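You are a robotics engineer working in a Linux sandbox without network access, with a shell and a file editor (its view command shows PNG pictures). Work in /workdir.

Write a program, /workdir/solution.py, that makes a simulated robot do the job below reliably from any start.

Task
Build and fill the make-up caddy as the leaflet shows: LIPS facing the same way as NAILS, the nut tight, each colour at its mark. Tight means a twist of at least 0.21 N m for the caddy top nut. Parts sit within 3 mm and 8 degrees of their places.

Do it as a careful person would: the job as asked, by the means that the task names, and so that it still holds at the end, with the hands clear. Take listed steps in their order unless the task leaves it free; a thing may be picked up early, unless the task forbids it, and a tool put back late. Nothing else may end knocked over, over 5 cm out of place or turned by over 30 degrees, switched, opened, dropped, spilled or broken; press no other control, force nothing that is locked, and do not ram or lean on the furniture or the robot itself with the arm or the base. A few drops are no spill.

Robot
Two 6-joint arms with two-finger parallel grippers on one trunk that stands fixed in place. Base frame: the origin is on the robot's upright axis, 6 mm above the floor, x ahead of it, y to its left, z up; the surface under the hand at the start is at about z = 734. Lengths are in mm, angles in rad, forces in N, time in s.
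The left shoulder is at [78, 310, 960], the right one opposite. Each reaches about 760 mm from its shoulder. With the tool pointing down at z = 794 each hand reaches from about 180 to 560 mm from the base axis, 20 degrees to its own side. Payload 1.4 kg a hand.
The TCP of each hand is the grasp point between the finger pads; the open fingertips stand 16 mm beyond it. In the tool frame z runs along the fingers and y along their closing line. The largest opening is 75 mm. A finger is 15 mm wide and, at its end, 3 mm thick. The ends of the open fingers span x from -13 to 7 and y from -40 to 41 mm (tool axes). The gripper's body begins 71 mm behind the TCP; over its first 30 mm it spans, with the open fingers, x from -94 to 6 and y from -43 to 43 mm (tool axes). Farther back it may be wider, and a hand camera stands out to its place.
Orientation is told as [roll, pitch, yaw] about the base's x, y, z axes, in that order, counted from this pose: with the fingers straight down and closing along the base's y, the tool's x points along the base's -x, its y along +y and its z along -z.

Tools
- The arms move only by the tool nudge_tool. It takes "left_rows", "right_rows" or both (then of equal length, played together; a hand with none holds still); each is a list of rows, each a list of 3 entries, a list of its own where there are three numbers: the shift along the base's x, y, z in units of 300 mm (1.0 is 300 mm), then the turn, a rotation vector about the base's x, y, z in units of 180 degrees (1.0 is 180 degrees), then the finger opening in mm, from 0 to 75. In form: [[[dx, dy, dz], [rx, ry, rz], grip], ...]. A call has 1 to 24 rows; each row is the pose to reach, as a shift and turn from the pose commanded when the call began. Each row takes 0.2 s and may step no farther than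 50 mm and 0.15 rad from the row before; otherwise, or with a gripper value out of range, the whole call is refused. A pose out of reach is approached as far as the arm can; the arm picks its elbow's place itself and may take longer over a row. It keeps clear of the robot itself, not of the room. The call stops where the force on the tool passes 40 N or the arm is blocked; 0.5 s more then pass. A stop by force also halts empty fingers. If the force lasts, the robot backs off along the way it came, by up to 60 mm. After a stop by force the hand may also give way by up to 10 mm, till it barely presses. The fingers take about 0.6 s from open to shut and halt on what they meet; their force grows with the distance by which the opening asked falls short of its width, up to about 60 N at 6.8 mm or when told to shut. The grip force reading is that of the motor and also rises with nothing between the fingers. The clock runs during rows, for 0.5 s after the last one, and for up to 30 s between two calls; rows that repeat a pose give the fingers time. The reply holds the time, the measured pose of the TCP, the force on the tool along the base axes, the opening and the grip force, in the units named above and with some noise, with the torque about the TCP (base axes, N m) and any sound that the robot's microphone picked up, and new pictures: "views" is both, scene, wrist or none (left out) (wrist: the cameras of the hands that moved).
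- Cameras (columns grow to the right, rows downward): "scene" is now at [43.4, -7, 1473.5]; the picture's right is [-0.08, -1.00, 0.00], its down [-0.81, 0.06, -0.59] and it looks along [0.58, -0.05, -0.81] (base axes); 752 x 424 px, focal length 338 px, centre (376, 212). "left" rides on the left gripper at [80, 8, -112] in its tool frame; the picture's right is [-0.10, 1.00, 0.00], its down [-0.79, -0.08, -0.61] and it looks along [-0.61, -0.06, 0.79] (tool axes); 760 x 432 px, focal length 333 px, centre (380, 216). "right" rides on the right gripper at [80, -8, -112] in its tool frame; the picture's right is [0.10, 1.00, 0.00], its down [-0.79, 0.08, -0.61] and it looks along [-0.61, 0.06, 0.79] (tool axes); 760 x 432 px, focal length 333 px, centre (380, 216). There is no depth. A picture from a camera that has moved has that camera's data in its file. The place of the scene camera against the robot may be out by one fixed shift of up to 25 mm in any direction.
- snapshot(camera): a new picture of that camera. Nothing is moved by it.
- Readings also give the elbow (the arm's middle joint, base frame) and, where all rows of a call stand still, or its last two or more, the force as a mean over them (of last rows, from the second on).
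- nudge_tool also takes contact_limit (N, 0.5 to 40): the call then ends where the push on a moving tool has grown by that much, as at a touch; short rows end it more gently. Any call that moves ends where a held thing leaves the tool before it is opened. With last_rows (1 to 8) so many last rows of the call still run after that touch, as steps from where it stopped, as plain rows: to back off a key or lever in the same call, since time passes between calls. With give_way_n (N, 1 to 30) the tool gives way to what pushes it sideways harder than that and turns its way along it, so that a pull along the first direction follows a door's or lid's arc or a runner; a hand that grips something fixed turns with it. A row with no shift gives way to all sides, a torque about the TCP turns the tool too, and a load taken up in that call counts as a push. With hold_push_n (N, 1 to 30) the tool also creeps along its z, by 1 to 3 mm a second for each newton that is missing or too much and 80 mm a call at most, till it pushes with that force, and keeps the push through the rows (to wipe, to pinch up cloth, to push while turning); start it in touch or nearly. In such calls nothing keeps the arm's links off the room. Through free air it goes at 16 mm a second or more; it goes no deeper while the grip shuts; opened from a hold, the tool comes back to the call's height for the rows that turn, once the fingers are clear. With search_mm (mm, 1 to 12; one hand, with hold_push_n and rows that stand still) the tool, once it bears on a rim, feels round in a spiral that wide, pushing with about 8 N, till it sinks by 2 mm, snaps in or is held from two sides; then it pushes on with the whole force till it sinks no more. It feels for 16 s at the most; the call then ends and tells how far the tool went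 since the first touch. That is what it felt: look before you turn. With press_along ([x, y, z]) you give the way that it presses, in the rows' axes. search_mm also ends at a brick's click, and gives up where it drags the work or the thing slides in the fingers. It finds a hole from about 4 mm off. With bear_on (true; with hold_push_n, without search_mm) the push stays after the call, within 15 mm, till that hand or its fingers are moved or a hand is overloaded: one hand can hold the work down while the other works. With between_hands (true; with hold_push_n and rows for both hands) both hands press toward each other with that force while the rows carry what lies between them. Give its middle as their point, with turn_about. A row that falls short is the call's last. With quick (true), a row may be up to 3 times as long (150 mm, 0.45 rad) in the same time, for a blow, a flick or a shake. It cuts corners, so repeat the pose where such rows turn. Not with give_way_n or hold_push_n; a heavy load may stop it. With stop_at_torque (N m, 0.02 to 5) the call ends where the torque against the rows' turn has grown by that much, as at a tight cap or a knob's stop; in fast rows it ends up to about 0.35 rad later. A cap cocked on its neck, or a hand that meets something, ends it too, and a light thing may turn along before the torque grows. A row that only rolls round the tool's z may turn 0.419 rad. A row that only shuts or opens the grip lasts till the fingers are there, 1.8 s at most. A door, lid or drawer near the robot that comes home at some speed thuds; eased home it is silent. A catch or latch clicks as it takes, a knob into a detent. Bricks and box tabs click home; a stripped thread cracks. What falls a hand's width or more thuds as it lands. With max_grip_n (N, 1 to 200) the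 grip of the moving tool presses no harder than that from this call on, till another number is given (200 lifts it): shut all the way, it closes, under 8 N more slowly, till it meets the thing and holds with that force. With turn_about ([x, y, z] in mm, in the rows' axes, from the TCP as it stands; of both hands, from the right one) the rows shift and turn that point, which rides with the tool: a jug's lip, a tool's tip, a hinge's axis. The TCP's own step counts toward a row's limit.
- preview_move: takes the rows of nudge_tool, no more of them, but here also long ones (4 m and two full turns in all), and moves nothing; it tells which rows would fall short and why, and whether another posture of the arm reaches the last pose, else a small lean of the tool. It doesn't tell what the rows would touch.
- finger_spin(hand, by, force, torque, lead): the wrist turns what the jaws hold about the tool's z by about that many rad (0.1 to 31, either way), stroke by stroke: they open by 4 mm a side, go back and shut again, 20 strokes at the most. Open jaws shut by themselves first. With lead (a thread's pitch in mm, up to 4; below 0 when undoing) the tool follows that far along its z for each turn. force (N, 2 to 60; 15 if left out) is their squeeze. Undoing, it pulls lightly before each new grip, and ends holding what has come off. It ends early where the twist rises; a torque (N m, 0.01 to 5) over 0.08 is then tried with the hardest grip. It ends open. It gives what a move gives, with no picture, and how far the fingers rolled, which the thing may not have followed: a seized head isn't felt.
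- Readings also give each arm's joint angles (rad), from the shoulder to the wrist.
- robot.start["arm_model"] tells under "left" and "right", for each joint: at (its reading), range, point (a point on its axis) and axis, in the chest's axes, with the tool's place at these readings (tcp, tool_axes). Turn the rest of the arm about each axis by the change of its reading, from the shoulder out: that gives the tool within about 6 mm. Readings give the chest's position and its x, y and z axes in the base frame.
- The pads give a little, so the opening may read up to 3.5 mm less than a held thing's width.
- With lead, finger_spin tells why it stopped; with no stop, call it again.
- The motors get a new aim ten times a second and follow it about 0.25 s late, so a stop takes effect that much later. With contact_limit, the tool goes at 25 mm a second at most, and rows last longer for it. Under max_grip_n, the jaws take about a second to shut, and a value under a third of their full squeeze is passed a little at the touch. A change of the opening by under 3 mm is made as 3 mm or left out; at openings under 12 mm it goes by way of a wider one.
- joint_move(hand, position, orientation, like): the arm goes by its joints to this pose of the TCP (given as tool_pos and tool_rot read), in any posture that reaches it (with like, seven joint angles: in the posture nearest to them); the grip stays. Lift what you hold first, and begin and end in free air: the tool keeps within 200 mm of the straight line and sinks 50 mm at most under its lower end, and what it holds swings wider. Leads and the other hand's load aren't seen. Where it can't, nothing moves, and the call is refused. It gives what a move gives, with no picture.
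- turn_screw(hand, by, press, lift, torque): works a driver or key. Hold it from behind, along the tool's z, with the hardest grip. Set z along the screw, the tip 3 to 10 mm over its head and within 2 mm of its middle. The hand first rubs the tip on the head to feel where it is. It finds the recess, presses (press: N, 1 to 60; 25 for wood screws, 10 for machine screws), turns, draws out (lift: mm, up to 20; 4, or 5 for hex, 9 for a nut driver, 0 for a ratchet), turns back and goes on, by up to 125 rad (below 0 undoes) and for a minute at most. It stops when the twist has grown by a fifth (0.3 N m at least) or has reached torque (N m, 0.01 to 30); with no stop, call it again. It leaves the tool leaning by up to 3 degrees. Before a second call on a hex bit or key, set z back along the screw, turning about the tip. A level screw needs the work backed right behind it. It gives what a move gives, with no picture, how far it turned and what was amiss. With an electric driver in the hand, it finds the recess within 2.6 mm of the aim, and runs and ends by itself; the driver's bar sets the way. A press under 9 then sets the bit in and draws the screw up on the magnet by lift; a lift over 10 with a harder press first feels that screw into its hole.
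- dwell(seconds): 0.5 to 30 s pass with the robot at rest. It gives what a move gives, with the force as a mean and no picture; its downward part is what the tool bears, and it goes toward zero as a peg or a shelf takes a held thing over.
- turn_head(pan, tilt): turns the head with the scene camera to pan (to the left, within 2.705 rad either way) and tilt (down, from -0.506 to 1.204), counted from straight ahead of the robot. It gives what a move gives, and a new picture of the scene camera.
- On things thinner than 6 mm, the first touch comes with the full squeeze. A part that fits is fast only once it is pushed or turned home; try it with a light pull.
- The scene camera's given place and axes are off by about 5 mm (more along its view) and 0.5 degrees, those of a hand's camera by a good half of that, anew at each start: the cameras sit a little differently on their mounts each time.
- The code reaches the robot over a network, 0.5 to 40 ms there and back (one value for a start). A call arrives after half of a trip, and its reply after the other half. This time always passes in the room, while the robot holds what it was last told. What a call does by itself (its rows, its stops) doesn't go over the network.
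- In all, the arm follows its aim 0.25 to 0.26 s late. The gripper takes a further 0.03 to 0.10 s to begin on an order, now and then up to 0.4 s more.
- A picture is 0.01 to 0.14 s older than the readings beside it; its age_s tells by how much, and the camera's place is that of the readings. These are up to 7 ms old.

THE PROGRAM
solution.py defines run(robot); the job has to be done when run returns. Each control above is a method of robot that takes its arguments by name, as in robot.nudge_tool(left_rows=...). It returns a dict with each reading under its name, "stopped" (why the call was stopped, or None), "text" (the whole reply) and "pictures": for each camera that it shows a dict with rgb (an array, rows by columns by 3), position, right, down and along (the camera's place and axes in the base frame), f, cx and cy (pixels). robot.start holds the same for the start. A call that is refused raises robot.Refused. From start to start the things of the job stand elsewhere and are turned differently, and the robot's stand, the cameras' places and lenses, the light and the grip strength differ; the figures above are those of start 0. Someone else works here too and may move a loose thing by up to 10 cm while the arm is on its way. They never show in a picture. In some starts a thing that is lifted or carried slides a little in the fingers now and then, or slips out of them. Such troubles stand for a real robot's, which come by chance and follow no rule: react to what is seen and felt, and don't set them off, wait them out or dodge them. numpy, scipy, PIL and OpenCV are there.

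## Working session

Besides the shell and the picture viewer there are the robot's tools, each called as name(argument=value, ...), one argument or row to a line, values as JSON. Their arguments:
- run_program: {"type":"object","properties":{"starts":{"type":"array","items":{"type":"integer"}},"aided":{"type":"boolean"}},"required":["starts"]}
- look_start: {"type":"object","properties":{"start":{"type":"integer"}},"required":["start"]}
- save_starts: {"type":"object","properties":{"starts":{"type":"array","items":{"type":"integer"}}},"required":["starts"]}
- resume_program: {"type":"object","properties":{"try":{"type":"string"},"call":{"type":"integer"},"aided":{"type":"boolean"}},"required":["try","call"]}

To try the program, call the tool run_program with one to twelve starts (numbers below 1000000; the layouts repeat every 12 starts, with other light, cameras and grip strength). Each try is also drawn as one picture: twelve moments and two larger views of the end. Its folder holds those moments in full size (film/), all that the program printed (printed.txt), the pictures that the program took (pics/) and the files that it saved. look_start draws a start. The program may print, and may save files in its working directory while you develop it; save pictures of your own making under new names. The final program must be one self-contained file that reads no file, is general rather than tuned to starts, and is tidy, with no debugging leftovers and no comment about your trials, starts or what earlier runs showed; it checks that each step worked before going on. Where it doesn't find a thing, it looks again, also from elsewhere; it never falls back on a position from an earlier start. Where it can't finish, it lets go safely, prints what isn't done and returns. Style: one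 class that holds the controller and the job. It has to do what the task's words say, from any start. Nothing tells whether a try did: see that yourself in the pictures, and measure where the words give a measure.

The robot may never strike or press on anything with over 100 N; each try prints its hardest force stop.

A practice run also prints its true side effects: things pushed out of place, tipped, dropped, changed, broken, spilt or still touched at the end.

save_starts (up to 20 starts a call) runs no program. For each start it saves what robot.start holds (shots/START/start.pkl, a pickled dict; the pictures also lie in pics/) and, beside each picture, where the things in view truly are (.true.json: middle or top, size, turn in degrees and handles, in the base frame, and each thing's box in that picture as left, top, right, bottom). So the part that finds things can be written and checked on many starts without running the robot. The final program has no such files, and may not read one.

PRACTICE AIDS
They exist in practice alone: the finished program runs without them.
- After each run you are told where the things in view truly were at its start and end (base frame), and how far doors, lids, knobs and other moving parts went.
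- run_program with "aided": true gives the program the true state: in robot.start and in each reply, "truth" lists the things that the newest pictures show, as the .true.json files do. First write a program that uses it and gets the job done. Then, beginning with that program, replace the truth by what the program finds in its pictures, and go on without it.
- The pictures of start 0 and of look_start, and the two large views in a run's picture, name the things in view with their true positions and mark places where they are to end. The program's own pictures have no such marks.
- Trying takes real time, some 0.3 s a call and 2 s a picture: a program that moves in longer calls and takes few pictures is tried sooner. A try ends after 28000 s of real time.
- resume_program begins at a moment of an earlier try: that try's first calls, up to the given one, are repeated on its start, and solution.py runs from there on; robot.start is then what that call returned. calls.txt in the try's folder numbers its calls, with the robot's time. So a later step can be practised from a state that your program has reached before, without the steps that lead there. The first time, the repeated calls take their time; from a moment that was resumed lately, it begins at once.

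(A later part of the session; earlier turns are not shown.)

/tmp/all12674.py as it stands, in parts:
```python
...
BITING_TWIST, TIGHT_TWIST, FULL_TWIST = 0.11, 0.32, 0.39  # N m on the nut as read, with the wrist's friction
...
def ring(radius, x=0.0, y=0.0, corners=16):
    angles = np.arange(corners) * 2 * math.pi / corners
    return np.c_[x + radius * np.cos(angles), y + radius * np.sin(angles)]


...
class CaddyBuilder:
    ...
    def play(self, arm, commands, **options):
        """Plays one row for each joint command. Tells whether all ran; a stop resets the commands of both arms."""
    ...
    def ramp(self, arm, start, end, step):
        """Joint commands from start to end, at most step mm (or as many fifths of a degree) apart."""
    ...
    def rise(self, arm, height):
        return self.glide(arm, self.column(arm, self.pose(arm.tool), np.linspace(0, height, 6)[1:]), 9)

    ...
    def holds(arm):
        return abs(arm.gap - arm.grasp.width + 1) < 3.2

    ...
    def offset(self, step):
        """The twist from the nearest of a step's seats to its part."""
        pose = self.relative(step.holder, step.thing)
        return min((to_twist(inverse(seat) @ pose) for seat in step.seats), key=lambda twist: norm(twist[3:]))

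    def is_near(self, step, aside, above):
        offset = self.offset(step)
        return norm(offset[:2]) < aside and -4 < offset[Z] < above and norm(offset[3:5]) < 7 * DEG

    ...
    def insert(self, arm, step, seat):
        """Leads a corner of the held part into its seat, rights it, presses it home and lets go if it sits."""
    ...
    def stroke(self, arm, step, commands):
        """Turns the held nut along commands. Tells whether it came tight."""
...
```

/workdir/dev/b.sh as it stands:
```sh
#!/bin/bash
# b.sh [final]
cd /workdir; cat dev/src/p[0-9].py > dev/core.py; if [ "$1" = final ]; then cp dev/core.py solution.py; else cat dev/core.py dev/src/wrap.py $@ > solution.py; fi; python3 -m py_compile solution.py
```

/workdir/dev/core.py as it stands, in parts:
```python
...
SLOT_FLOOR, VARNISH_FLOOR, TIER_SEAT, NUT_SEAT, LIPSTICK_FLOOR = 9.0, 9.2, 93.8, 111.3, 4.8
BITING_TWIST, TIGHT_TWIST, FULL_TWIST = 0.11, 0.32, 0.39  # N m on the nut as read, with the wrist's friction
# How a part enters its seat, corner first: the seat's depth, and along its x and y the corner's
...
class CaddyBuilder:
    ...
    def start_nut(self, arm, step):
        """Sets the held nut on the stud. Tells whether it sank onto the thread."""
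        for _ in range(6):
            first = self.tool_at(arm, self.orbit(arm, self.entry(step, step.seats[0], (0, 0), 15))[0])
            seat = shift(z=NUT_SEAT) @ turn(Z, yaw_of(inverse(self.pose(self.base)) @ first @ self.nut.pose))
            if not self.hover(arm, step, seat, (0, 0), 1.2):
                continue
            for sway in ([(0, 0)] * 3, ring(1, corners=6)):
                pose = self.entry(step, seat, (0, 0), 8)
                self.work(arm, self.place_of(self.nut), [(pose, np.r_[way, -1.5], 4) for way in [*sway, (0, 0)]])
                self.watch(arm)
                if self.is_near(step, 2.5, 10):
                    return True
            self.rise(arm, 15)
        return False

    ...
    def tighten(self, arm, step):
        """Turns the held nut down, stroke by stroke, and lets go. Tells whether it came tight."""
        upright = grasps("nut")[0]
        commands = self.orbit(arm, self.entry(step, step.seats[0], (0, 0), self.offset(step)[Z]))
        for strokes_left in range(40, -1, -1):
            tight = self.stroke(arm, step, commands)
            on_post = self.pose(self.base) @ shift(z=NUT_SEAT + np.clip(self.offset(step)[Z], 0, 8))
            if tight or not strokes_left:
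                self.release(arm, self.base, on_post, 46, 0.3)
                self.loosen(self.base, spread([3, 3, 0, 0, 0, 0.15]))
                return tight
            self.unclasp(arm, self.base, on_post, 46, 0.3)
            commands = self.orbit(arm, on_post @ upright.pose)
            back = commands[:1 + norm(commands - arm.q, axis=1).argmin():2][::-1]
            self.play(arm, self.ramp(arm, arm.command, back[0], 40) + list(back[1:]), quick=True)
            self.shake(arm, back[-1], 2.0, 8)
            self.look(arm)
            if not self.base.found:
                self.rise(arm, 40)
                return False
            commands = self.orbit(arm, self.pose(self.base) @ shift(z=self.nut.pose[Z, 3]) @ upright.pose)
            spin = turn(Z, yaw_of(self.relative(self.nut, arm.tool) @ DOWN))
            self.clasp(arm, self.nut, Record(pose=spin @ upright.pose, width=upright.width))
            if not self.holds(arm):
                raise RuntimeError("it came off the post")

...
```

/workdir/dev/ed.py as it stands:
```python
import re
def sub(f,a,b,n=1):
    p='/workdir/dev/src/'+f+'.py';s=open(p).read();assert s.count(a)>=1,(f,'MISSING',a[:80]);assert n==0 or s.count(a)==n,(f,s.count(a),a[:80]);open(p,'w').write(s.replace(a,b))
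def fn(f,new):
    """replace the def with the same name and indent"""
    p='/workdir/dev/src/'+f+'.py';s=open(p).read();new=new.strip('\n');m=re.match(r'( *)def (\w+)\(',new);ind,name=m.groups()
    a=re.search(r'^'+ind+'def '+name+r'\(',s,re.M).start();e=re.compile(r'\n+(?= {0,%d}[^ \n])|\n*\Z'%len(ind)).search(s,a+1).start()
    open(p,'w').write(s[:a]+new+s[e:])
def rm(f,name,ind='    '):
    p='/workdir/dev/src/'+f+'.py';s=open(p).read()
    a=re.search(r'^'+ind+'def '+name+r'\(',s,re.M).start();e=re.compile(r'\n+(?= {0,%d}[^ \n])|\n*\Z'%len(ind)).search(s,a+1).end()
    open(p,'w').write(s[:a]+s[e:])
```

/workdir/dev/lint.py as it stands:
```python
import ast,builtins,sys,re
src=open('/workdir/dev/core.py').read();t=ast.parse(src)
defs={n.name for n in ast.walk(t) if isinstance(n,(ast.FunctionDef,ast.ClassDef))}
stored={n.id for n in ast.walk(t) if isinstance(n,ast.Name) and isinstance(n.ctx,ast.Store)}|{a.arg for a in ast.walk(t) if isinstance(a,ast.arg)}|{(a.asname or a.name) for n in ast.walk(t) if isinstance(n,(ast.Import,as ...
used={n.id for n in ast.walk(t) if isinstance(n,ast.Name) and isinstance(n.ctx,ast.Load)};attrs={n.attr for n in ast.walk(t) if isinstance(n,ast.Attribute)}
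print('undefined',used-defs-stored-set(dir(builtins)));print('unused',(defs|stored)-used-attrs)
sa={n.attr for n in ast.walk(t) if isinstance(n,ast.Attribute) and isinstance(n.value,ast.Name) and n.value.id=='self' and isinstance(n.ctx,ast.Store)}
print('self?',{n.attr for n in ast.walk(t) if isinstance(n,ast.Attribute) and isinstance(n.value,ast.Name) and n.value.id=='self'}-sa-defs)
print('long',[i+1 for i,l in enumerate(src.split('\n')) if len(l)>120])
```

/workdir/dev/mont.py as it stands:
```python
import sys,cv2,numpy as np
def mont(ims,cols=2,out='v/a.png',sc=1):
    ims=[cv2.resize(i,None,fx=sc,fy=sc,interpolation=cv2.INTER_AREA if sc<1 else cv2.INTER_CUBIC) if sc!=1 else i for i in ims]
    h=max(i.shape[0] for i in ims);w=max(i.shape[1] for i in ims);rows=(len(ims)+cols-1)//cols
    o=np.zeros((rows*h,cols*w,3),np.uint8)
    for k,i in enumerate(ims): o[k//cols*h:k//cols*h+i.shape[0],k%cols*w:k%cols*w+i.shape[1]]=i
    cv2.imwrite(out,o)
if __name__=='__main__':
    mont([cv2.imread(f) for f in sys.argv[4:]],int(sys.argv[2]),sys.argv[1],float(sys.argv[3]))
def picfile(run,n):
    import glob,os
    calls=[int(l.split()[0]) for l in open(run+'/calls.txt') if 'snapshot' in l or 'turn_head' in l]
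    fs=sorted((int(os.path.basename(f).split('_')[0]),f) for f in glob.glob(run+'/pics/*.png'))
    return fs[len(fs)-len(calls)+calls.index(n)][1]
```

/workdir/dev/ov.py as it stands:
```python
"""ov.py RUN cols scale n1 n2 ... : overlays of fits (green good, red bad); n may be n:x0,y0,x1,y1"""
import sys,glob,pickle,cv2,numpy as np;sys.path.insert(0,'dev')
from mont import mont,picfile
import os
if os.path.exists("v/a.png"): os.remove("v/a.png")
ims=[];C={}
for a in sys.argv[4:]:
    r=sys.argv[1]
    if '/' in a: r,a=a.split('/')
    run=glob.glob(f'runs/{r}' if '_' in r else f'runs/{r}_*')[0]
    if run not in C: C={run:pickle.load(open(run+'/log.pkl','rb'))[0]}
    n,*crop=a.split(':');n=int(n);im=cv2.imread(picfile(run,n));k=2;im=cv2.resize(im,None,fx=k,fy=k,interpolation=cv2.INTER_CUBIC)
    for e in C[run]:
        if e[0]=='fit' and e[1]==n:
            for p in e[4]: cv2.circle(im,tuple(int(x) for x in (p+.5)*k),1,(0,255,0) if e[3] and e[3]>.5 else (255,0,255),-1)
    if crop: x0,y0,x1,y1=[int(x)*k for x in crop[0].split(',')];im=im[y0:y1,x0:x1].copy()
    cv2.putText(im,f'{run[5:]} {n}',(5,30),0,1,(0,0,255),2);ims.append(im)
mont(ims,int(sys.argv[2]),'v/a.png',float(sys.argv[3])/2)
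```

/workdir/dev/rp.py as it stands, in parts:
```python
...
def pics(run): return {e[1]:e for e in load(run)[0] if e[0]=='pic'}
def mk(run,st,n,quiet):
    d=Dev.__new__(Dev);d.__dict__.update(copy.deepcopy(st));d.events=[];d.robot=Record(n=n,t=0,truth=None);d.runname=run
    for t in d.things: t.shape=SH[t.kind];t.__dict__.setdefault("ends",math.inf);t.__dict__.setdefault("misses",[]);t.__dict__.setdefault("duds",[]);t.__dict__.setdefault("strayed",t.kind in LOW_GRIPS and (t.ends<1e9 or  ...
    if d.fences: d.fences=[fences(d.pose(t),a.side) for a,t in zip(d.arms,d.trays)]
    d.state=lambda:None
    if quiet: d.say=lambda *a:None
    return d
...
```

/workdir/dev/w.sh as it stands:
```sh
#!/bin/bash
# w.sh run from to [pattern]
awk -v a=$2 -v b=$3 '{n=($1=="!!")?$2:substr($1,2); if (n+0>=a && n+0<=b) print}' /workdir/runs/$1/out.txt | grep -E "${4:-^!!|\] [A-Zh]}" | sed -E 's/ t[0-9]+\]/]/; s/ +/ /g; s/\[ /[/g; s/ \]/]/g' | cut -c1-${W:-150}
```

View /workdir/v/a.png

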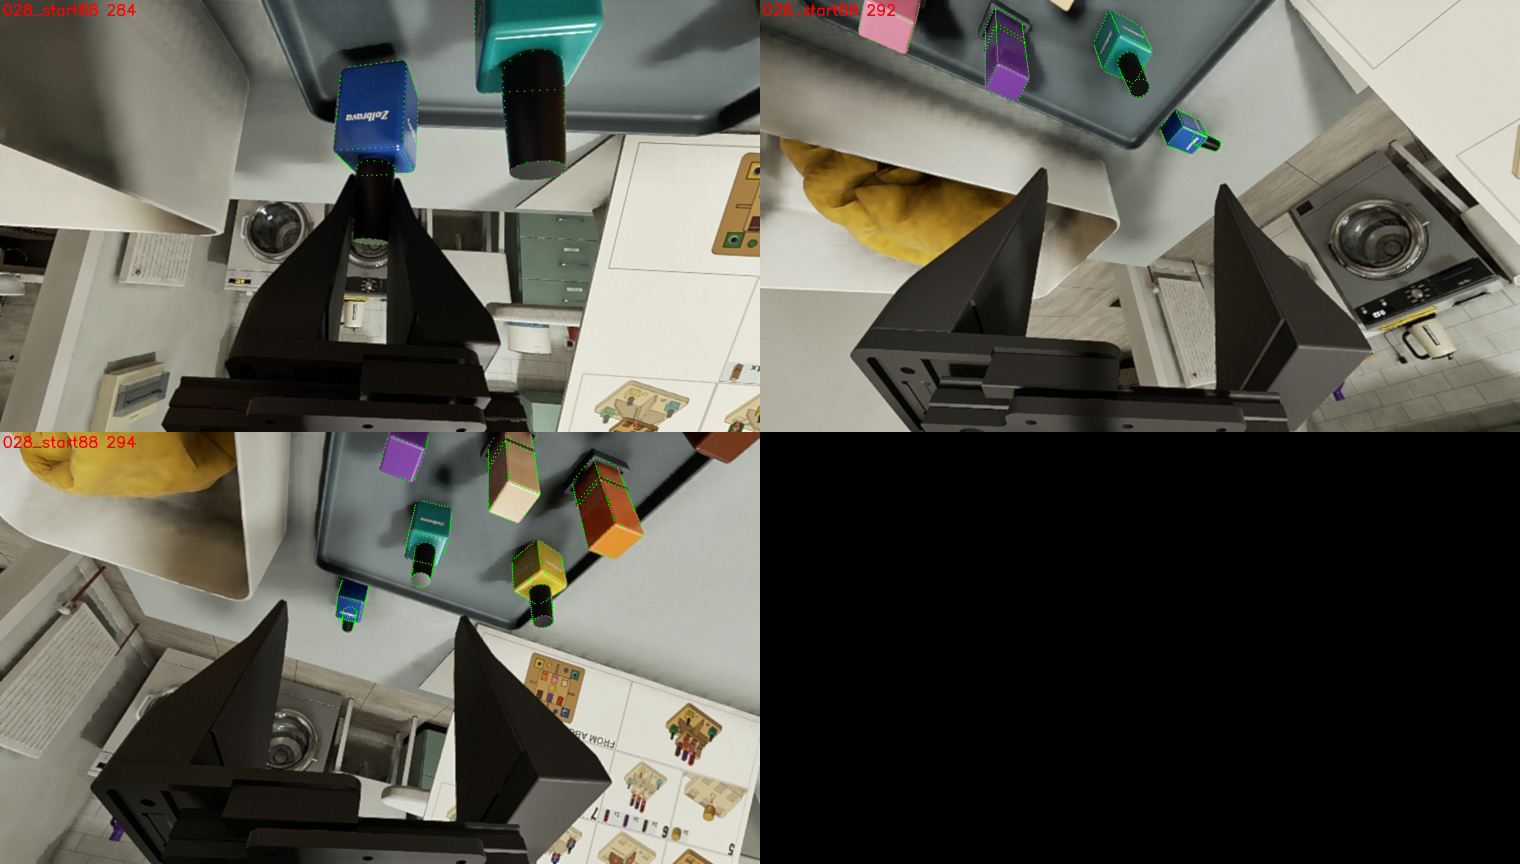

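```bash
cd /workdir; grep -A3 -H 'held thing left' runs/0{18,19,20,23,24,25,26,27,28}_start*/out.txt 2>/dev/null | grep -E 'held thing|LOST|SETBACK' | sed -E 's/runs.//; s/.out.txt//; s/; the commanded.*//; s/ +/ /g' | cut -c1-170
```

```text
020_start39:!! 456 nudge_tool {'stopped': 'stopped in row 6 (left hand): the held thing left the tool
020_start39-[456 t970] SETBACK nut it slipped out of the fingers ['start_nut', 'hover', 'watch']
020_start39-[456 t970] LOST nut [450.4 86.9 845.6] yaw 8.9 tilt 1.6
020_start43:!! 327 nudge_tool {'stopped': 'stopped in row 24 (left hand): the held thing left the tool
020_start43-[327 t699] SETBACK tier it slipped out of the fingers ['insert', 'hover', 'watch']
020_start43-[327 t699] LOST tier [392.3 43.9 881.4] yaw 56.5 tilt 4.2
024_start80:!! 430 nudge_tool {'stopped': 'stopped in row 7 (right hand): the held thing left the tool
024_start83:!! 451 nudge_tool {'stopped': 'stopped in row 8 (left hand): the held thing left the tool
024_start83-[451 t924] SETBACK tier it slipped out of the fingers ['insert', 'hover', 'watch']
024_start83-[451 t924] LOST tier [570.4 256. 840.2] yaw 137.7 tilt 1.5
027_start85:!! 329 nudge_tool {'stopped': 'stopped in row 4 (right hand): the held thing left the tool
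027_start85-[329 t647] SETBACK yellow varnish it slipped out of the fingers ['insert', 'hover', 'approach', 'watch']
027_start85-[329 t647] LOST yellow varnish [ 448.9 -356.6 838.7] yaw 73.3 tilt 0.4
028_start88:!! 285 nudge_tool {'stopped': 'stopped in row 4 (right hand): the held thing left the tool
028_start88-[285 t533] SETBACK blue varnish it slipped out of the fingers ['insert', 'hover', 'approach', 'watch']
028_start88-[285 t533] LOST blue varnish [ 710.2 -396.8 855.6] yaw 17.9 tilt 5.3
```

```bash
cd /workdir; for s in 84 87 89 90 91 93 94 95; do echo "== $s"; W=130 dev/w.sh 028_start$s 0 9999 '^!!|SETBACK|LOST|RESTAGE |TOOK False|SITS.*False|INSERTED.*False|UPSET|RESISTS True|DISLODGE|cpu' | grep -v 'the torque'; done; sed -i 's/t.__dict__.setdefault("duds",\[\]);/t.__dict__.setdefault("duds",[]);[a.__dict__.setdefault("adrift",False) for a in d.arms];/' dev/rp.py; dev/b.sh; python3 dev/lint.py
```

```text
== 84
[535] RESISTS True [0.04, 0.1, 0.54] [8.1 26.9 -7.8 -4.6 6.7 -87.6] 26.1
[717] UPSET beige lipstick right
[722] cpu 98 11:05:17 11:37:12
== 87
[410] TOOK False 52.0 [0.2 1.1 0.9 1.1 1.6 0.5]
[428] UPSET nut left
[506] RESISTS True [0.31, 0.12, 0.41] [6.5 25.8 -1.5 -7.7 23.4 -61.] 26.2
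[593] UPSET red lipstick right
[682] cpu 100 11:04:44 11:33:29
== 89
[515] RESISTS True [0.0, -0.04, 0.41] [6.5 29. -4.2 -5.6 16.8 -69.2] 26.2
[694] cpu 100 11:05:18 11:34:44
== 90
[515] RESISTS True [0.04, 0.02, 0.46] [6.3 21.7 0. -10.4 17.1 -47.9] 26.2
[600] UPSET red lipstick right
[712] cpu 93 11:04:45 11:36:00
== 91
[428] UPSET nut left
[512] RESISTS True [0.46, 0.26, 0.42] [7.8 27.1 -4.8 -5.8 21. -75.2] 26.8
[537] UPSET brown lipstick right
[589] UPSET red lipstick right
[678] UPSET beige lipstick right
[687] UPSET beige lipstick right
[692] cpu 82 11:05:00 11:34:16
== 93
[155] UPSET divider right
[491] RESISTS True [0.18, 0.11, 0.41] [6.1 27.2 1.9 -9.8 20. -62.3] 26.0
[508] UPSET brown lipstick right
[517] UPSET brown lipstick right
[668] cpu 97 11:04:45 11:34:08
== 94
[563] RESISTS True [0.08, -0.03, 0.4] [5.1 26.2 -7.8 -4.7 19.2 -46.7] 26.3
[736] cpu 102 11:05:01 11:36:20
== 95
[426] UPSET nut left
[510] RESISTS True [0.03, -0.15, 0.42] [7.3 7. 28.6 -11.9 -7. -69.8] 26.2
[688] cpu 102 11:05:18 11:35:13
undefined {'trouble'}
unused {'__init__', '_'}
self? set()
long []
```

run_program(
  starts=[86,92,97],
  aided=true,
)

```text
start 86: the program ran to its end; ended at 1373 s after 686 calls; force stops 0; side effects: none; picture: runs/031_start86/film.png
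truly, at the start (base frame, mm): caddy base middle [492.0, 21.0, 796.0], turned -158.0 degrees; caddy divider middle [388.0, 367.0, 783.0], turned -84.0 degrees; caddy divider middle [423.0, 370.0, 783.0], turned -84.0 degrees; caddy divider middle [458.0, 374.0, 783.0], turned -84.0 degrees; caddy divider middle [493.0, 378.0, 783.0], turned -84.0 degrees; teal nail varnish middle [634.0, -260.0, 777.0], turned -76.0 degrees; yellow nail varnish middle [624.0, -161.0, 777.0], turned -96.0 degrees; blue nail varnish middle [688.0, -305.0, 777.0], turned -69.0 degrees; green nail varnish middle [678.0, -205.0, 777.0], turned -89.0 degrees; caddy top tier middle [580.0, 343.0, 761.0], turned -99.0 degrees; beige square lipstick middle [557.0, -242.0, 777.0], turned -84.0 degrees; pink square lipstick middle [503.0, -313.0, 777.0], turned -84.0 degrees; orange square lipstick middle [550.0, -178.0, 777.0], turned -84.0 degrees; red square lipstick middle [497.0, -248.0, 777.0], turned -84.0 degrees; purple square lipstick middle [563.0, -307.0, 777.0], turned -84.0 degrees; brown square lipstick middle [490.0, -184.0, 777.0], turned -84.0 degrees
truly, at the end (base frame, mm): caddy base middle [335.0, 22.0, 796.0], turned -157.0 degrees; caddy divider middle [289.0, 3.0, 786.0], turned -158.0 degrees; caddy divider middle [382.0, 42.0, 786.0], turned 22.0 degrees; caddy divider middle [354.0, -24.0, 786.0], turned -67.0 degrees; caddy divider middle [317.0, 68.0, 786.0], turned 113.0 degrees; teal nail varnish middle [374.0, 112.0, 780.0], turned -66.0 degrees; yellow nail varnish middle [244.0, 58.0, 780.0], turned 24.0 degrees; blue nail varnish middle [426.0, -13.0, 780.0], turned 23.0 degrees; green nail varnish middle [297.0, -68.0, 780.0], turned 23.0 degrees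; caddy top tier middle [335.0, 22.0, 837.0], turned -158.0 degrees; beige square lipstick middle [362.0, 63.0, 870.0], turned -68.0 degrees; pink square lipstick middle [325.0, 48.0, 870.0], turned 22.0 degrees; orange square lipstick middle [287.0, 33.0, 870.0], turned -68.0 degrees; red square lipstick middle [384.0, 10.0, 870.0], turned -67.0 degrees; purple square lipstick middle [347.0, -6.0, 870.0], turned 22.0 degrees; brown square lipstick middle [309.0, -21.0, 870.0], turned -67.0 degrees
The caddy is built and filled.

start 92: the program ran to its end; ended at 1562 s after 775 calls; force stops 0; side effects: none; picture: runs/031_start92/film.png
truly, at the start (base frame, mm): caddy base middle [484.0, -96.0, 811.0], turned 124.0 degrees; caddy divider middle [442.0, 240.0, 797.0], turned -88.0 degrees; caddy divider middle [477.0, 242.0, 797.0], turned -88.0 degrees; caddy divider middle [512.0, 243.0, 797.0], turned -88.0 degrees; caddy divider middle [547.0, 245.0, 797.0], turned -88.0 degrees; teal nail varnish middle [605.0, -402.0, 792.0], turned -83.0 degrees; yellow nail varnish middle [607.0, -302.0, 792.0], turned -103.0 degrees; blue nail varnish middle [654.0, -453.0, 792.0], turned -76.0 degrees; green nail varnish middle [656.0, -353.0, 792.0], turned -96.0 degrees; caddy top tier middle [692.0, 198.0, 776.0], turned -179.0 degrees; beige square lipstick middle [531.0, -375.0, 792.0], turned -91.0 degrees; pink square lipstick middle [469.0, -439.0, 792.0], turned -91.0 degrees; orange square lipstick middle [532.0, -310.0, 792.0], turned -91.0 degrees; red square lipstick middle [471.0, -374.0, 792.0], turned -91.0 degrees; purple square lipstick middle [529.0, -440.0, 792.0], turned -91.0 degrees; brown square lipstick middle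 [472.0, -309.0, 792.0], turned -91.0 degrees
truly, at the end (base frame, mm): caddy base middle [301.0, -9.0, 811.0], turned 97.0 degrees; caddy divider middle [295.0, 40.0, 800.0], turned 96.0 degrees; caddy divider middle [307.0, -59.0, 800.0], turned -84.0 degrees; caddy divider middle [251.0, -15.0, 800.0], turned -173.0 degrees; caddy divider middle [351.0, -3.0, 800.0], turned 6.0 degrees; teal nail varnish middle [377.0, -71.0, 795.0], turned 7.0 degrees; yellow nail varnish middle [361.0, 68.0, 795.0], turned -84.0 degrees; blue nail varnish middle [241.0, -87.0, 795.0], turned 8.0 degrees; green nail varnish middle [226.0, 52.0, 795.0], turned 97.0 degrees; caddy top tier middle [300.0, -9.0, 852.0], turned 97.0 degrees; beige square lipstick middle [334.0, -45.0, 885.0], turned 8.0 degrees; pink square lipstick middle [330.0, -6.0, 885.0], turned 7.0 degrees; orange square lipstick middle [325.0, 34.0, 885.0], turned 6.0 degrees; red square lipstick middle [277.0, -52.0, 885.0], turned 97.0 degrees; purple square lipstick middle [272.0, -13.0, 885.0], turned 7.0 degrees; brown square lipstick middle [268.0, 27.0, 885.0], turned 6.0 degrees
The caddy is built and filled.

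start 97: the program ran to its end; ended at 1639 s after 814 calls; force stops 0; side effects: none; picture: runs/031_start97/film.png
truly, at the start (base frame, mm): caddy base middle [490.0, -249.0, 793.0], turned -79.0 degrees; caddy divider middle [450.0, 95.0, 779.0], turned -101.0 degrees; caddy divider middle [484.0, 88.0, 779.0], turned -101.0 degrees; caddy divider middle [519.0, 81.0, 779.0], turned -101.0 degrees; caddy divider middle [553.0, 75.0, 779.0], turned -101.0 degrees; teal nail varnish middle [446.0, -558.0, 774.0], turned -100.0 degrees; yellow nail varnish middle [478.0, -463.0, 774.0], turned -120.0 degrees; blue nail varnish middle [478.0, -621.0, 774.0], turned -93.0 degrees; green nail varnish middle [510.0, -527.0, 774.0], turned -113.0 degrees; caddy top tier middle [667.0, 134.0, 757.0], turned 110.0 degrees; beige square lipstick middle [383.0, -511.0, 774.0], turned -108.0 degrees; pink square lipstick middle [306.0, -553.0, 774.0], turned -108.0 degrees; orange square lipstick middle [404.0, -449.0, 774.0], turned -108.0 degrees; red square lipstick middle [326.0, -492.0, 774.0], turned -108.0 degrees; purple square lipstick middle [363.0, -572.0, 774.0], turned -108.0 degrees; brown square lipstick middle [347.0, -430.0, 774.0], turned -108.0 degrees
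truly, at the end (base frame, mm): caddy base middle [350.0, -199.0, 793.0], turned -35.0 degrees; caddy divider middle [391.0, -228.0, 782.0], turned -35.0 degrees; caddy divider middle [309.0, -169.0, 782.0], turned 145.0 degrees; caddy divider middle [379.0, -158.0, 782.0], turned 55.0 degrees; caddy divider middle [321.0, -240.0, 782.0], turned -125.0 degrees; teal nail varnish middle [253.0, -213.0, 777.0], turned 55.0 degrees; yellow nail varnish middle [368.0, -295.0, 777.0], turned 145.0 degrees; blue nail varnish middle [332.0, -102.0, 777.0], turned 55.0 degrees; green nail varnish middle [447.0, -183.0, 777.0], turned -35.0 degrees; caddy top tier middle [350.0, -199.0, 833.0], turned -35.0 degrees; beige square lipstick middle [301.0, -199.0, 867.0], turned -32.0 degrees; pink square lipstick middle [333.0, -223.0, 866.0], turned -35.0 degrees; orange square lipstick middle [366.0, -246.0, 866.0], turned -125.0 degrees; red square lipstick middle [334.0, -151.0, 867.0], turned -36.0 degrees; purple square lipstick middle [367.0, -176.0, 866.0], turned -35.0 degrees; brown square lipstick middle [399.0, -198.0, 866.0], turned -36.0 degrees
The caddy is built and filled.
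```

```bash
cd /workdir; cp -r dev/src dev/src_031
cat > dev/nm.sh <<'E'
#!/bin/bash
# nm.sh RUN : near misses
cd /workdir; for d in runs/$1_start*; do r=${d#runs/}; echo "== $r hovers $(grep -c HOVER $d/out.txt) takes $(grep -c TAKE $d/out.txt) base $(grep -c 'TAKE base' $d/out.txt) upsets $(grep -c UPSET $d/out.txt) $(grep 'RESISTS True' $d/out.txt | sed -E 's/.*, ([0-9.]+)\].*/twist \1/')"; W=${W:-140} dev/w.sh $r 0 9999 '^!!|SETBACK|LOST|RESTAGE |TOOK False|SITS.*False|INSERTED.*False|DISLODGE' | grep -v 'the torque' | head -${N:-12}; done
E
chmod +x dev/nm.sh; dev/nm.sh 031
```

```text
== 031_start86 hovers 19 takes 17 base 1 upsets 4 twist 0.48
== 031_start92 hovers 20 takes 22 base 3 upsets 9 twist 0.5
[402] TOOK False 51.0 [0.2 1.2 0.6 0.6 1.7 0.1]
[467] SETBACK nut it came off the post ['tighten']
[467] LOST nut [300.3 -9.5 867.] yaw 96.9 tilt 0.5
[479] RESTAGE nut 466
== 031_start97 hovers 21 takes 22 base 6 upsets 3 twist 0.48
```

```bash
cd /workdir; W=170 dev/w.sh 031_start92 355 510 '^!!|\] [A-Z]|hunt nut|glide' | cut -c1-150; python3 - <<'E'
import sys
sys.path.insert(0,'/workdir/dev')
from rp import *
print([n for n in pics('031_start92') if 360<n<480])
E
```

```text
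[357] WATCH [-1.8 2.8 49.8] [7. -6.5 0.5] inhand [0.8 -0.1 1.3 -0.2 0.1 1.3] 15.6
[358] glide [0. -2. 0.2] [-0.2 -0.3 0.]
[360] WATCH [3. 4.8 22.4] [7.3 -6.9 0.7] inhand [0.8 -0.1 1.4 -0.2 0.3 1.] 15.6
[361] WATCH [2.9 4.7 22.4] [7.3 -6.9 0.8] inhand [0.7 -0.2 1.4 -0.3 0.4 0.8] 15.6
[363] WORK True [-1. -0.9 1.2] [-0.2 0. -0.1] F [1.6, 1.5, 3.4]
[364] WORK True [-1.5 -1.1 1.2] [0. 0.1 -0.] F [-1.3, -0.1, 1.8]
[365] WATCH [-0.5 0.1 1.] [-0. -0. 0.4] inhand [0.8 -0.2 1.3 -0.4 -0. 0.8] 15.6
[368] glide [-0.8 -0.2 -5.8] [-0.6 0.4 0.1]
[368] INSERTED yellow varnish True
[369] SITS yellow varnish True 0.84 [-0.4 -0.1 1.] [-0.5 -0.3 -0.]
[369] TAKE teal varnish right [606. -399.5 753.8] yaw 9.8 tilt 0.3 tilt 20 [-3.5 1.3 63.1]
[373] glide [-0.4 0.3 3.6] [-0.5 -0.3 -0.1]
[377] glide [-0.8 2.2 0.4] [0.2 0.1 -0.1]
[379] TOOK True 15.6 [-0.2 1.1 0.8 0.9 1.6 -0.]
[380] glide [-2.9 -0.1 -4.8] [0.1 0.9 0.]
[381] WATCH [187. -354.8 20.2] [0.5 0.7 0.1] inhand [-1.1 0.2 1.3 0.7 0.1 2.1] 15.6
[381] HOVER teal varnish [-1 -1]
[383] WATCH [-4.8 3. 118.8] [0.9 1. -1.2] inhand [-1.2 0.3 1.4 0.7 -0. 2.3] 15.6
[386] WATCH [-0.2 0.3 53.] [6.5 -6.2 -0.2] inhand [-1.2 0.3 1.4 0.8 0.1 2.5] 15.6
[387] glide [0. -2.6 0.2] [-0.5 -0.3 -0.3]
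[390] WATCH [4. 4.5 22.7] [7.1 -7.2 0.] inhand [-1.2 0.3 1.5 0.7 -0.3 2.6] 15.6
[392] WORK True [-0.8 -0.3 0.4] [0. 0. -0.1] F [2.1, 1.9, 2.6]
[393] WORK True [0. 0. 0.6] [0.1 -0.1 0.2] F [-0.6, 0.3, 2.5]
[394] WATCH [-0.2 -0.5 0.3] [0. -0.1 0.2] inhand [-1.2 0.3 1.5 0.7 -0.3 2.6] 15.6
[397] glide [0.7 -1.4 -3.7] [-0.2 0.2 -0.2]
[397] INSERTED teal varnish True
[398] SITS teal varnish True 0.77 [-0.3 -0.1 1.2] [0.1 -1.2 -1.8]
[398] TAKE tier left [686.1 201. 766.] yaw -179.0 tilt 16.9 tilt 60 [6.1 -0. 24.5]
[402] TOOK False 51.0 [0.2 1.2 0.6 0.6 1.7 0.1]
[405] TAKE tier left [763.6 212.9 747.6] yaw -177.4 tilt 0.0 tilt 50 [45.3 -0. 24.4]
[409] glide [-0.1 -0.4 1.5] [-0.2 0.2 -0.1]
[411] glide [0.7 3.5 5.] [-0.3 -0.2 0.3]
[414] TOOK True 35.7 [0.2 1.4 0.7 0.3 1.7 0.1]
[415] glide [-10.2 -0.8 -25.3] [0.5 3.4 -0.2]
[416] glide [-0.1 -1. 0.3] [0. 0.1 -0.1]
[417] WATCH [162.1 -470. -55.] [2.3 -3.7 85.] inhand [4.9 -0. 0.3 0.3 0.7 0.2] 35.7
[417] HOVER tier [0 0]
[420] WATCH [-0.8 -9.5 71.5] [-1.9 -1. 2.2] inhand [1.5 -0.9 1.6 -0.6 2.6 -0.6] 35.7
[421] glide [-1.4 1.5 4.1] [-0.1 -1.3 0.1]
[425] WATCH [0.5 -2.2 37.5] [-1.2 0.2 0.] inhand [1.2 -0.9 1.6 -0.6 2.8 -0.4] 35.7
[428] WATCH [-0.4 -1.6 36.8] [-0.3 -0.1 -0.] inhand [0.6 -0.8 2.2 -0.5 2.9 -0.2] 35.7
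[431] WATCH [-0.3 -1.8 34.8] [0. -0.2 0.2] inhand [-0.1 -0.5 3.2 -0.4 2.9 -0.1] 35.7
[433] WORK True [0.8 0.4 1.8] [-0.1 0.1 0.] F [0.3, -1.4, 0.8]
[434] WORK True [-0. 0.4 0.1] [-0.1 0.1 -0.2] F [-1.7, 1.1, 0.8]
[435] WATCH [-0.4 -0.4 0.4] [-0.2 0.3 0.] inhand [-0.9 -0.5 3.3 -0.3 2.9 -0.1] 35.7
[438] glide [-1.9 -1.4 -3.5] [0.1 0.4 -0.4]
[438] INSERTED tier True
[440] SITS tier True 0.96 [0.1 -0.1 1.] [-0.1 0. -2.7]
[440] TAKE nut left [493.9 144.7 751.9] yaw -1.2 tilt 0.6 tilt 0 [-1. 1.7 22.]
[444] glide [-2.5 -2.7 0.3] [-0.2 0. -0.4]
[447] glide [0.6 -1.8 0.4] [0. -0.2 0.]
[449] TOOK True 26.9 [0.4 1.1 0.9 1.2 1.5 -0.7]
[450] glide [-3.1 0.2 -9.7] [0.4 0.8 -0.1]
[451] glide [0.7 1.4 -0.1] [-0. 0. 0.]
[452] WATCH [166.5 179.2 -79.] [0.6 0.4 7.] inhand [2.4 0.3 0.5 -0.2 0.3 -0.1] 26.9
[452] HOVER nut (0, 0)
[454] UPSET nut left
[455] WATCH [1.5 -4.9 45.2] [0.7 0.7 -4.9] inhand [2.2 0.1 2. 0.3 1.3 -0.1] 26.2
[456] glide [1.8 1.6 6.1] [-0.7 -0.4 0.1]
[459] WATCH [-0.3 -0.9 18.2] [-0.2 0.5 -4.4] inhand [2.4 -0. 1.3 0.6 1.3 -0.1] 26.2
[460] WORK True [1.4 -0.4 8.9] [-0.1 -0.3 -4.5] F [-0.6, -0.5, -0.7]
[461] WATCH [0.8 -0.7 9.3] [-0.1 -0. -4.3] inhand [2.6 -0. 1. 0.8 1.4 -0.1] 26.2
[462] STROKE False 25 [0.0, 0.04, 0.05] -12 [0.7 3.6 9.9]
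[467] SETBACK nut it came off the post ['tighten']
[467] LOST nut [300.3 -9.5 867.] yaw 96.9 tilt 0.5
[471] hunt nut True 0.92 [337.6 11.8 873.3] yaw 159.7 tilt 90.0
[479] RESTAGE nut 466
[479] TAKE nut right [311.9 29.9 873.7] yaw -48.6 tilt 86.5 tilt 58 [-6.7 0. 24.6]
[483] glide [-1.1 0.9 -0.2] [-0.3 -0.2 0.2]
[485] glide [0.2 0.3 1.5] [-0.1 -0.4 0.2]
[487] TOOK True 27.2 [0.6 0.8 1.3 1.2 1.1 1.2]
[488] glide [0.4 -1.6 -5.] [-0.2 0.5 -0.3]
[489] WATCH [-12.6 36.4 38.6] [-0.2 87.2 -0.8] inhand [-1. 0.3 1.8 0.9 0.9 -0.2] 27.2
[489] SETDOWN nut
[491] UPSET nut right
[491] WATCH [96.9 -168.1 -80.9] [0.6 17.6 -6.1] inhand [-0.6 0.4 2.2 1.2 4.8 -0.8] 27.2
[492] glide [-3.1 -3.3 -2.3] [-0.2 0.9 0.1]
[495] UPSET nut right
[495] WATCH [100.2 -172.3 -106.9] [0.2 12.5 -6.7] inhand [-3.6 0.3 5.7 1.2 3.5 -1.] 27.2
[496] WORK True [95.9 -173.1 -110.2] [0.2 13.9 -6.9] F [-0.2, -0.9, 0.1]
[499] glide [-0.6 -0.6 -1.4] [-0. 0.3 -0.1]
[499] RESTAGED True
[502] hunt nut True 0.96 [405.6 -167.3 748.7] yaw -11.6 tilt 0.4
[504] TAKE nut right [406.7 -167.2 746.9] yaw -9.7 tilt 0.7 tilt 0 [-1.4 -1.4 22.]
[508] glide [0.8 -0.3 3.6] [0.3 -0.2 -0.2]
[361, 365, 369, 372, 376, 378, 381, 383, 385, 386, 390, 394, 398, 402, 405, 408, 410, 413, 417, 419, 420, 424, 425, 427, 428, 430, 431, 435, 439, 440, 443, 446, 448, 452, 454, 455, 459, 461, 466, 471, 473, 475, 477, 479]
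```

```bash
cd /workdir; for f in runs/0{24,27,28,31}_start*/out.txt; do grep -E 'WATCH|WORK|STROKE|HOVER nut|came off' $f | awk -v f=${f:5:11} '/HOVER nut/{a=3} /WORK/{k=$0} /WATCH/{w=$0} /STROKE|came/&&a>0{if(a==3){sub(/.*WATCH/,"",w);sub(/\] .*/,"]",w);sub(/.*True/,"",k);sub(/\] .*/,"]",k);printf "\n%s %s %s",f,k,w} s=$0;sub(/.*\] -?[0-9]+ /,"",s); printf " | %s",s;a--}' | sed -E 's/ +/ /g'; done; echo; python3 dev/ov.py 031_start92 2 1 459 461 466 471
```

```text
024_start72 [ 0. -0.3 7.4] [0. 0.5 7.1] | [0.3 0.9 6.3] | [ 0.9 -1.8 5.7] | [ 0.7 -1.2 6.9]
024_start73 [0.7 0. 9.3] [0.4 0.3 9.3] | [-1.9 0.3 6.8] | [ 0.8 -0.6 5.9] | [ 1.8 -0.8 5.7]
024_start74 [ 0. -0.7 7. ] [-0.4 -0.6 7.1] | [-0.3 -0.5 6.6] | [0.4 0.9 5.4] | [0.9 1. 5.3]
024_start75 [1.2 0.1 8.4] [-0.7 -0.5 8. ] | [-2.2 -0.8 7.9] | [0.8 0.1 5.7] | [ 1.4 -0.5 4.5]
024_start76 [0.9 2.1 7.1] [0.2 0.2 7.4] | [-0. 1.4 6.2] | [ 0.6 -0.3 4.6] | [ 0.9 -0.2 5.8]
024_start77 [1.1 1.6 6. ] [ 0.2 -0.1 6.4] | [-1. -0.6 5.8] | [-2.8 -0.9 5.8] | [-2.8 -1.1 4.7]
024_start78 [-1.4 0.2 7.2] [-0.3 0.1 7.1] | [-2.2 -0.8 6.1] | [ 0.7 -0. 6.5] | [ 1.2 -1.6 5.6]
024_start79 [-0.8 -0.1 7.7] [-0.7 -0. 8.3] | [-1.2 -1. 6.9] | [-1.9 -0.8 7. ] | [-1.9 -1.1 5.1]
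024_start80 [ 1.5 -0.9 8.4] [ 1.4 -0.8 9. ] | [-2. 0.6 5.8] | [-0.8 1.9 6.6] | [-0.5 2.3 5.2]
024_start81 [-0. -0.1 6.5] [ 0.3 -0.1 6.9] | [-0. -0.1 5.4] | [-0.5 -1.1 5. ] | [-0.1 -0.2 4.3]
024_start82 [0.9 1.4 7.4] [0.4 0.6 7.8] | [-1.3 -1.1 6.4] | [-1.3 1.1 6.3] | [-0.9 1.8 5.5]
024_start83 [-0. 1.5 7. ] [-0.2 0.6 7.8] | [0.2 1.4 7.4] | [-0.1 1. 6.5] | [-1.5 2.9 5.9]
027_start85 [ 0.9 -0.7 7.2] [0.3 0.2 7.1] | [-1. 0.4 6. ] | [ 0.7 -0.4 5.4] | [ 1.6 -0.2 5.3]
028_start84 [ 0.2 -0.8 6.6] [0.2 0. 6.9] | [-0.4 0.4 6. ] | [ 0.4 -0.1 5.6] | [ 0.5 -2.6 5.9]
028_start87 [-0.7 -0. 6.9] [-0.6 -0.3 7.3] | [-0.7 -1.1 6.5] | [ 0.2 -0.1 6. ] | [0.5 0.1 3.7]
028_start89 [0.2 0.7 7.8] [-0.1 0.9 7.8] | [-0.5 2.1 6.8] | [-1.1 -0.6 5.7] | [-1.2 -0.4 5.4]
028_start90 [0.9 1.3 7.7] [0.4 0.6 7.5] | [1.2 1.8 6.8] | [-0. -0.5 6.6] | [-0.1 0.7 5.7]
028_start91 [0.5 0.7 6.8] [-0. -0.1 6.8] | [-0.2 1.1 6.1] | [-1.1 -0.5 6.2] | [-1.3 -0.4 5.4]
028_start92 [1.3 1.2 5.3] [-0. -0.5 6.2] | [-0.8 0.1 4.4] | [-1.5 1.3 5.2] | [-0.2 -0.3 4. ]
028_start93 [ 0.6 -0.3 7.1] [-0.2 -0.1 7. ] | [-0.7 0.3 6.4] | [-1.3 -0.1 5.8] | [-0.6 -0.5 5.5]
028_start94 [1.5 0.8 7. ] [-0.1 0.2 7.2] | [ 0.5 -0.9 6. ] | [-1.7 1.3 5.3] | [-1.3 -0.2 4.3]
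028_start95 [ 0.1 -1.3 9. ] [ 0.5 -0.2 9.2] | [-0.1 0.7 6.2] | [-1.7 -0.8 6.2] | [-1. -0.9 5.5]
031_start86 [0.9 0.9 6.4] [-0.4 0.3 6.5] | [-1.2 -1.7 5.7] | [1. 1.7 5.2] | [-0.6 0.1 5. ]
031_start92 [ 1.4 -0.4 8.9] [ 0.8 -0.7 9.3] | [0.7 3.6 9.9] | [467 t922] SETBACK nut it came off the post ['tighten']
031_start92 [-0.2 -0.8 8.2] [-0.4 -0.6 7.5] | [-0.5 0. 6.6] | [-1.9 -1.7 6.6] | [-1.1 -1.5 4.9]
031_start97 [0.8 0.8 7. ] [0.6 0.6 7. ] | [-0.5 -0.2 6.2] | [-0.5 0.7 5.3] | [-0.4 0.9 5.1]
```

View /workdir/v/a.png

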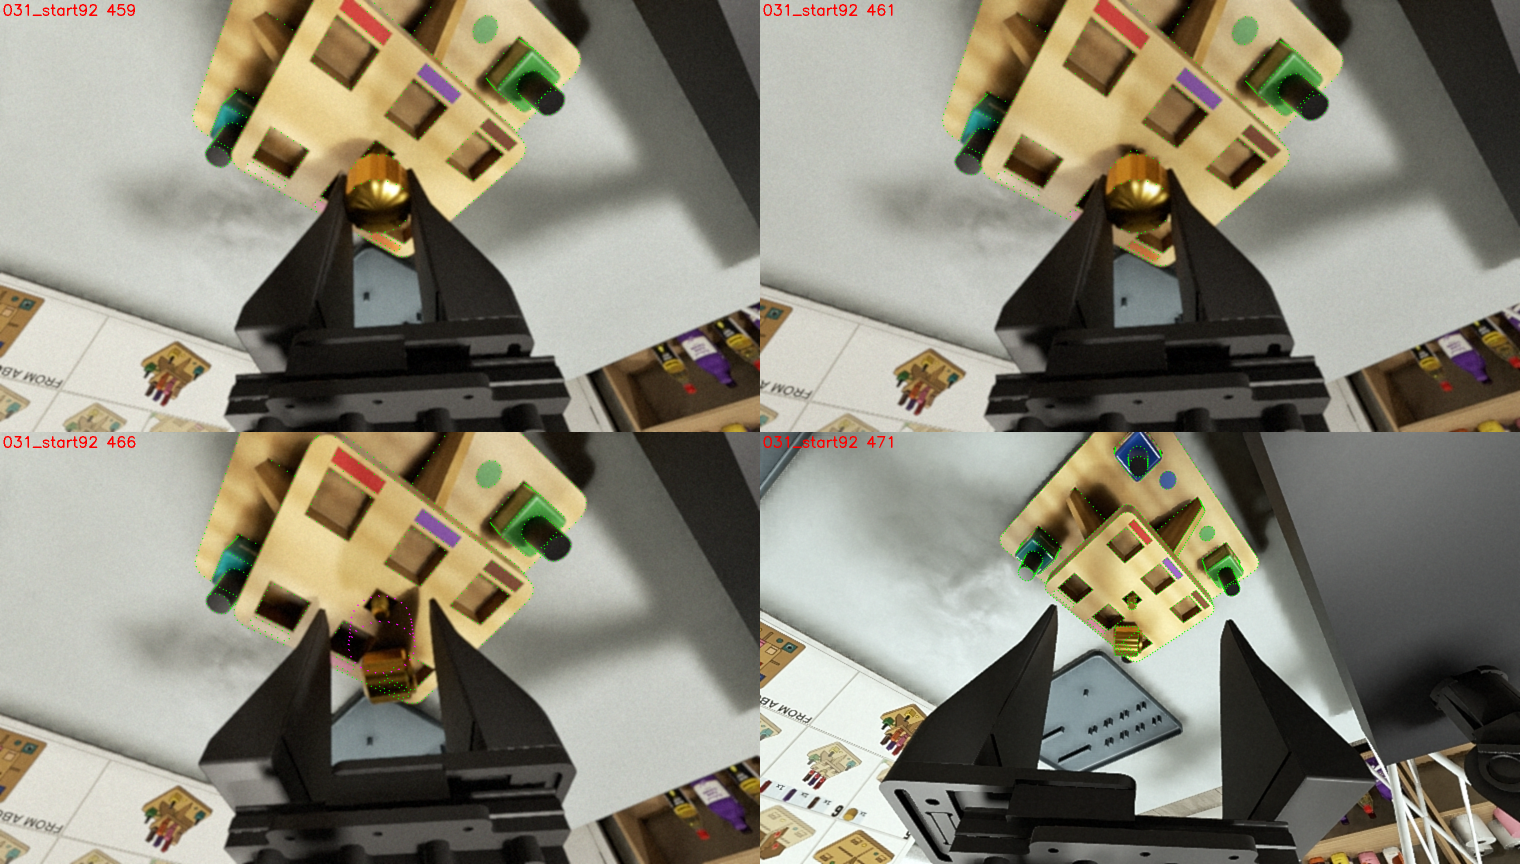

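```bash
cd /workdir; python3 - <<'E'
import sys; sys.path.insert(0,'/workdir/dev')
from ed import *
sub('p8','''            for sway in ([(0, 0)] * 3, ring(1, corners=6)):''','''            for sway, height in (([(0, 0)] * 3, 8.4), (ring(1, corners=6), 10)):''')
sub('p8','''                if self.is_near(step, 2.5, 10):''','''                if self.is_near(step, 2.5, height):''')
sub('p8','''        for strokes_left in range(40, -1, -1):
            tight = self.stroke(arm, step, commands)
''','''        for count in range(MOST_STROKES + 1):
            tight = self.stroke(arm, step, commands)
            if not count and self.holds(arm) and self.offset(step)[Z] > THREAD_START:
                self.play(arm, self.ramp(arm, arm.command, commands[-2], 44) + list(commands[-3::-1]))
                self.rise(arm, 20)
                return False
''')
sub('p8','if tight or not strokes_left:','if tight or count == MOST_STROKES:')
sub('p2','BITING_TWIST, TIGHT_TWIST','THREAD_START, MOST_STROKES = 8.7, 40  # a nut that stays higher over its seat has not caught the thread\nBITING_TWIST, TIGHT_TWIST')
E
dev/b.sh; python3 dev/lint.py
```

```text
undefined {'trouble'}
unused {'__init__', '_'}
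self? set()
long []
```

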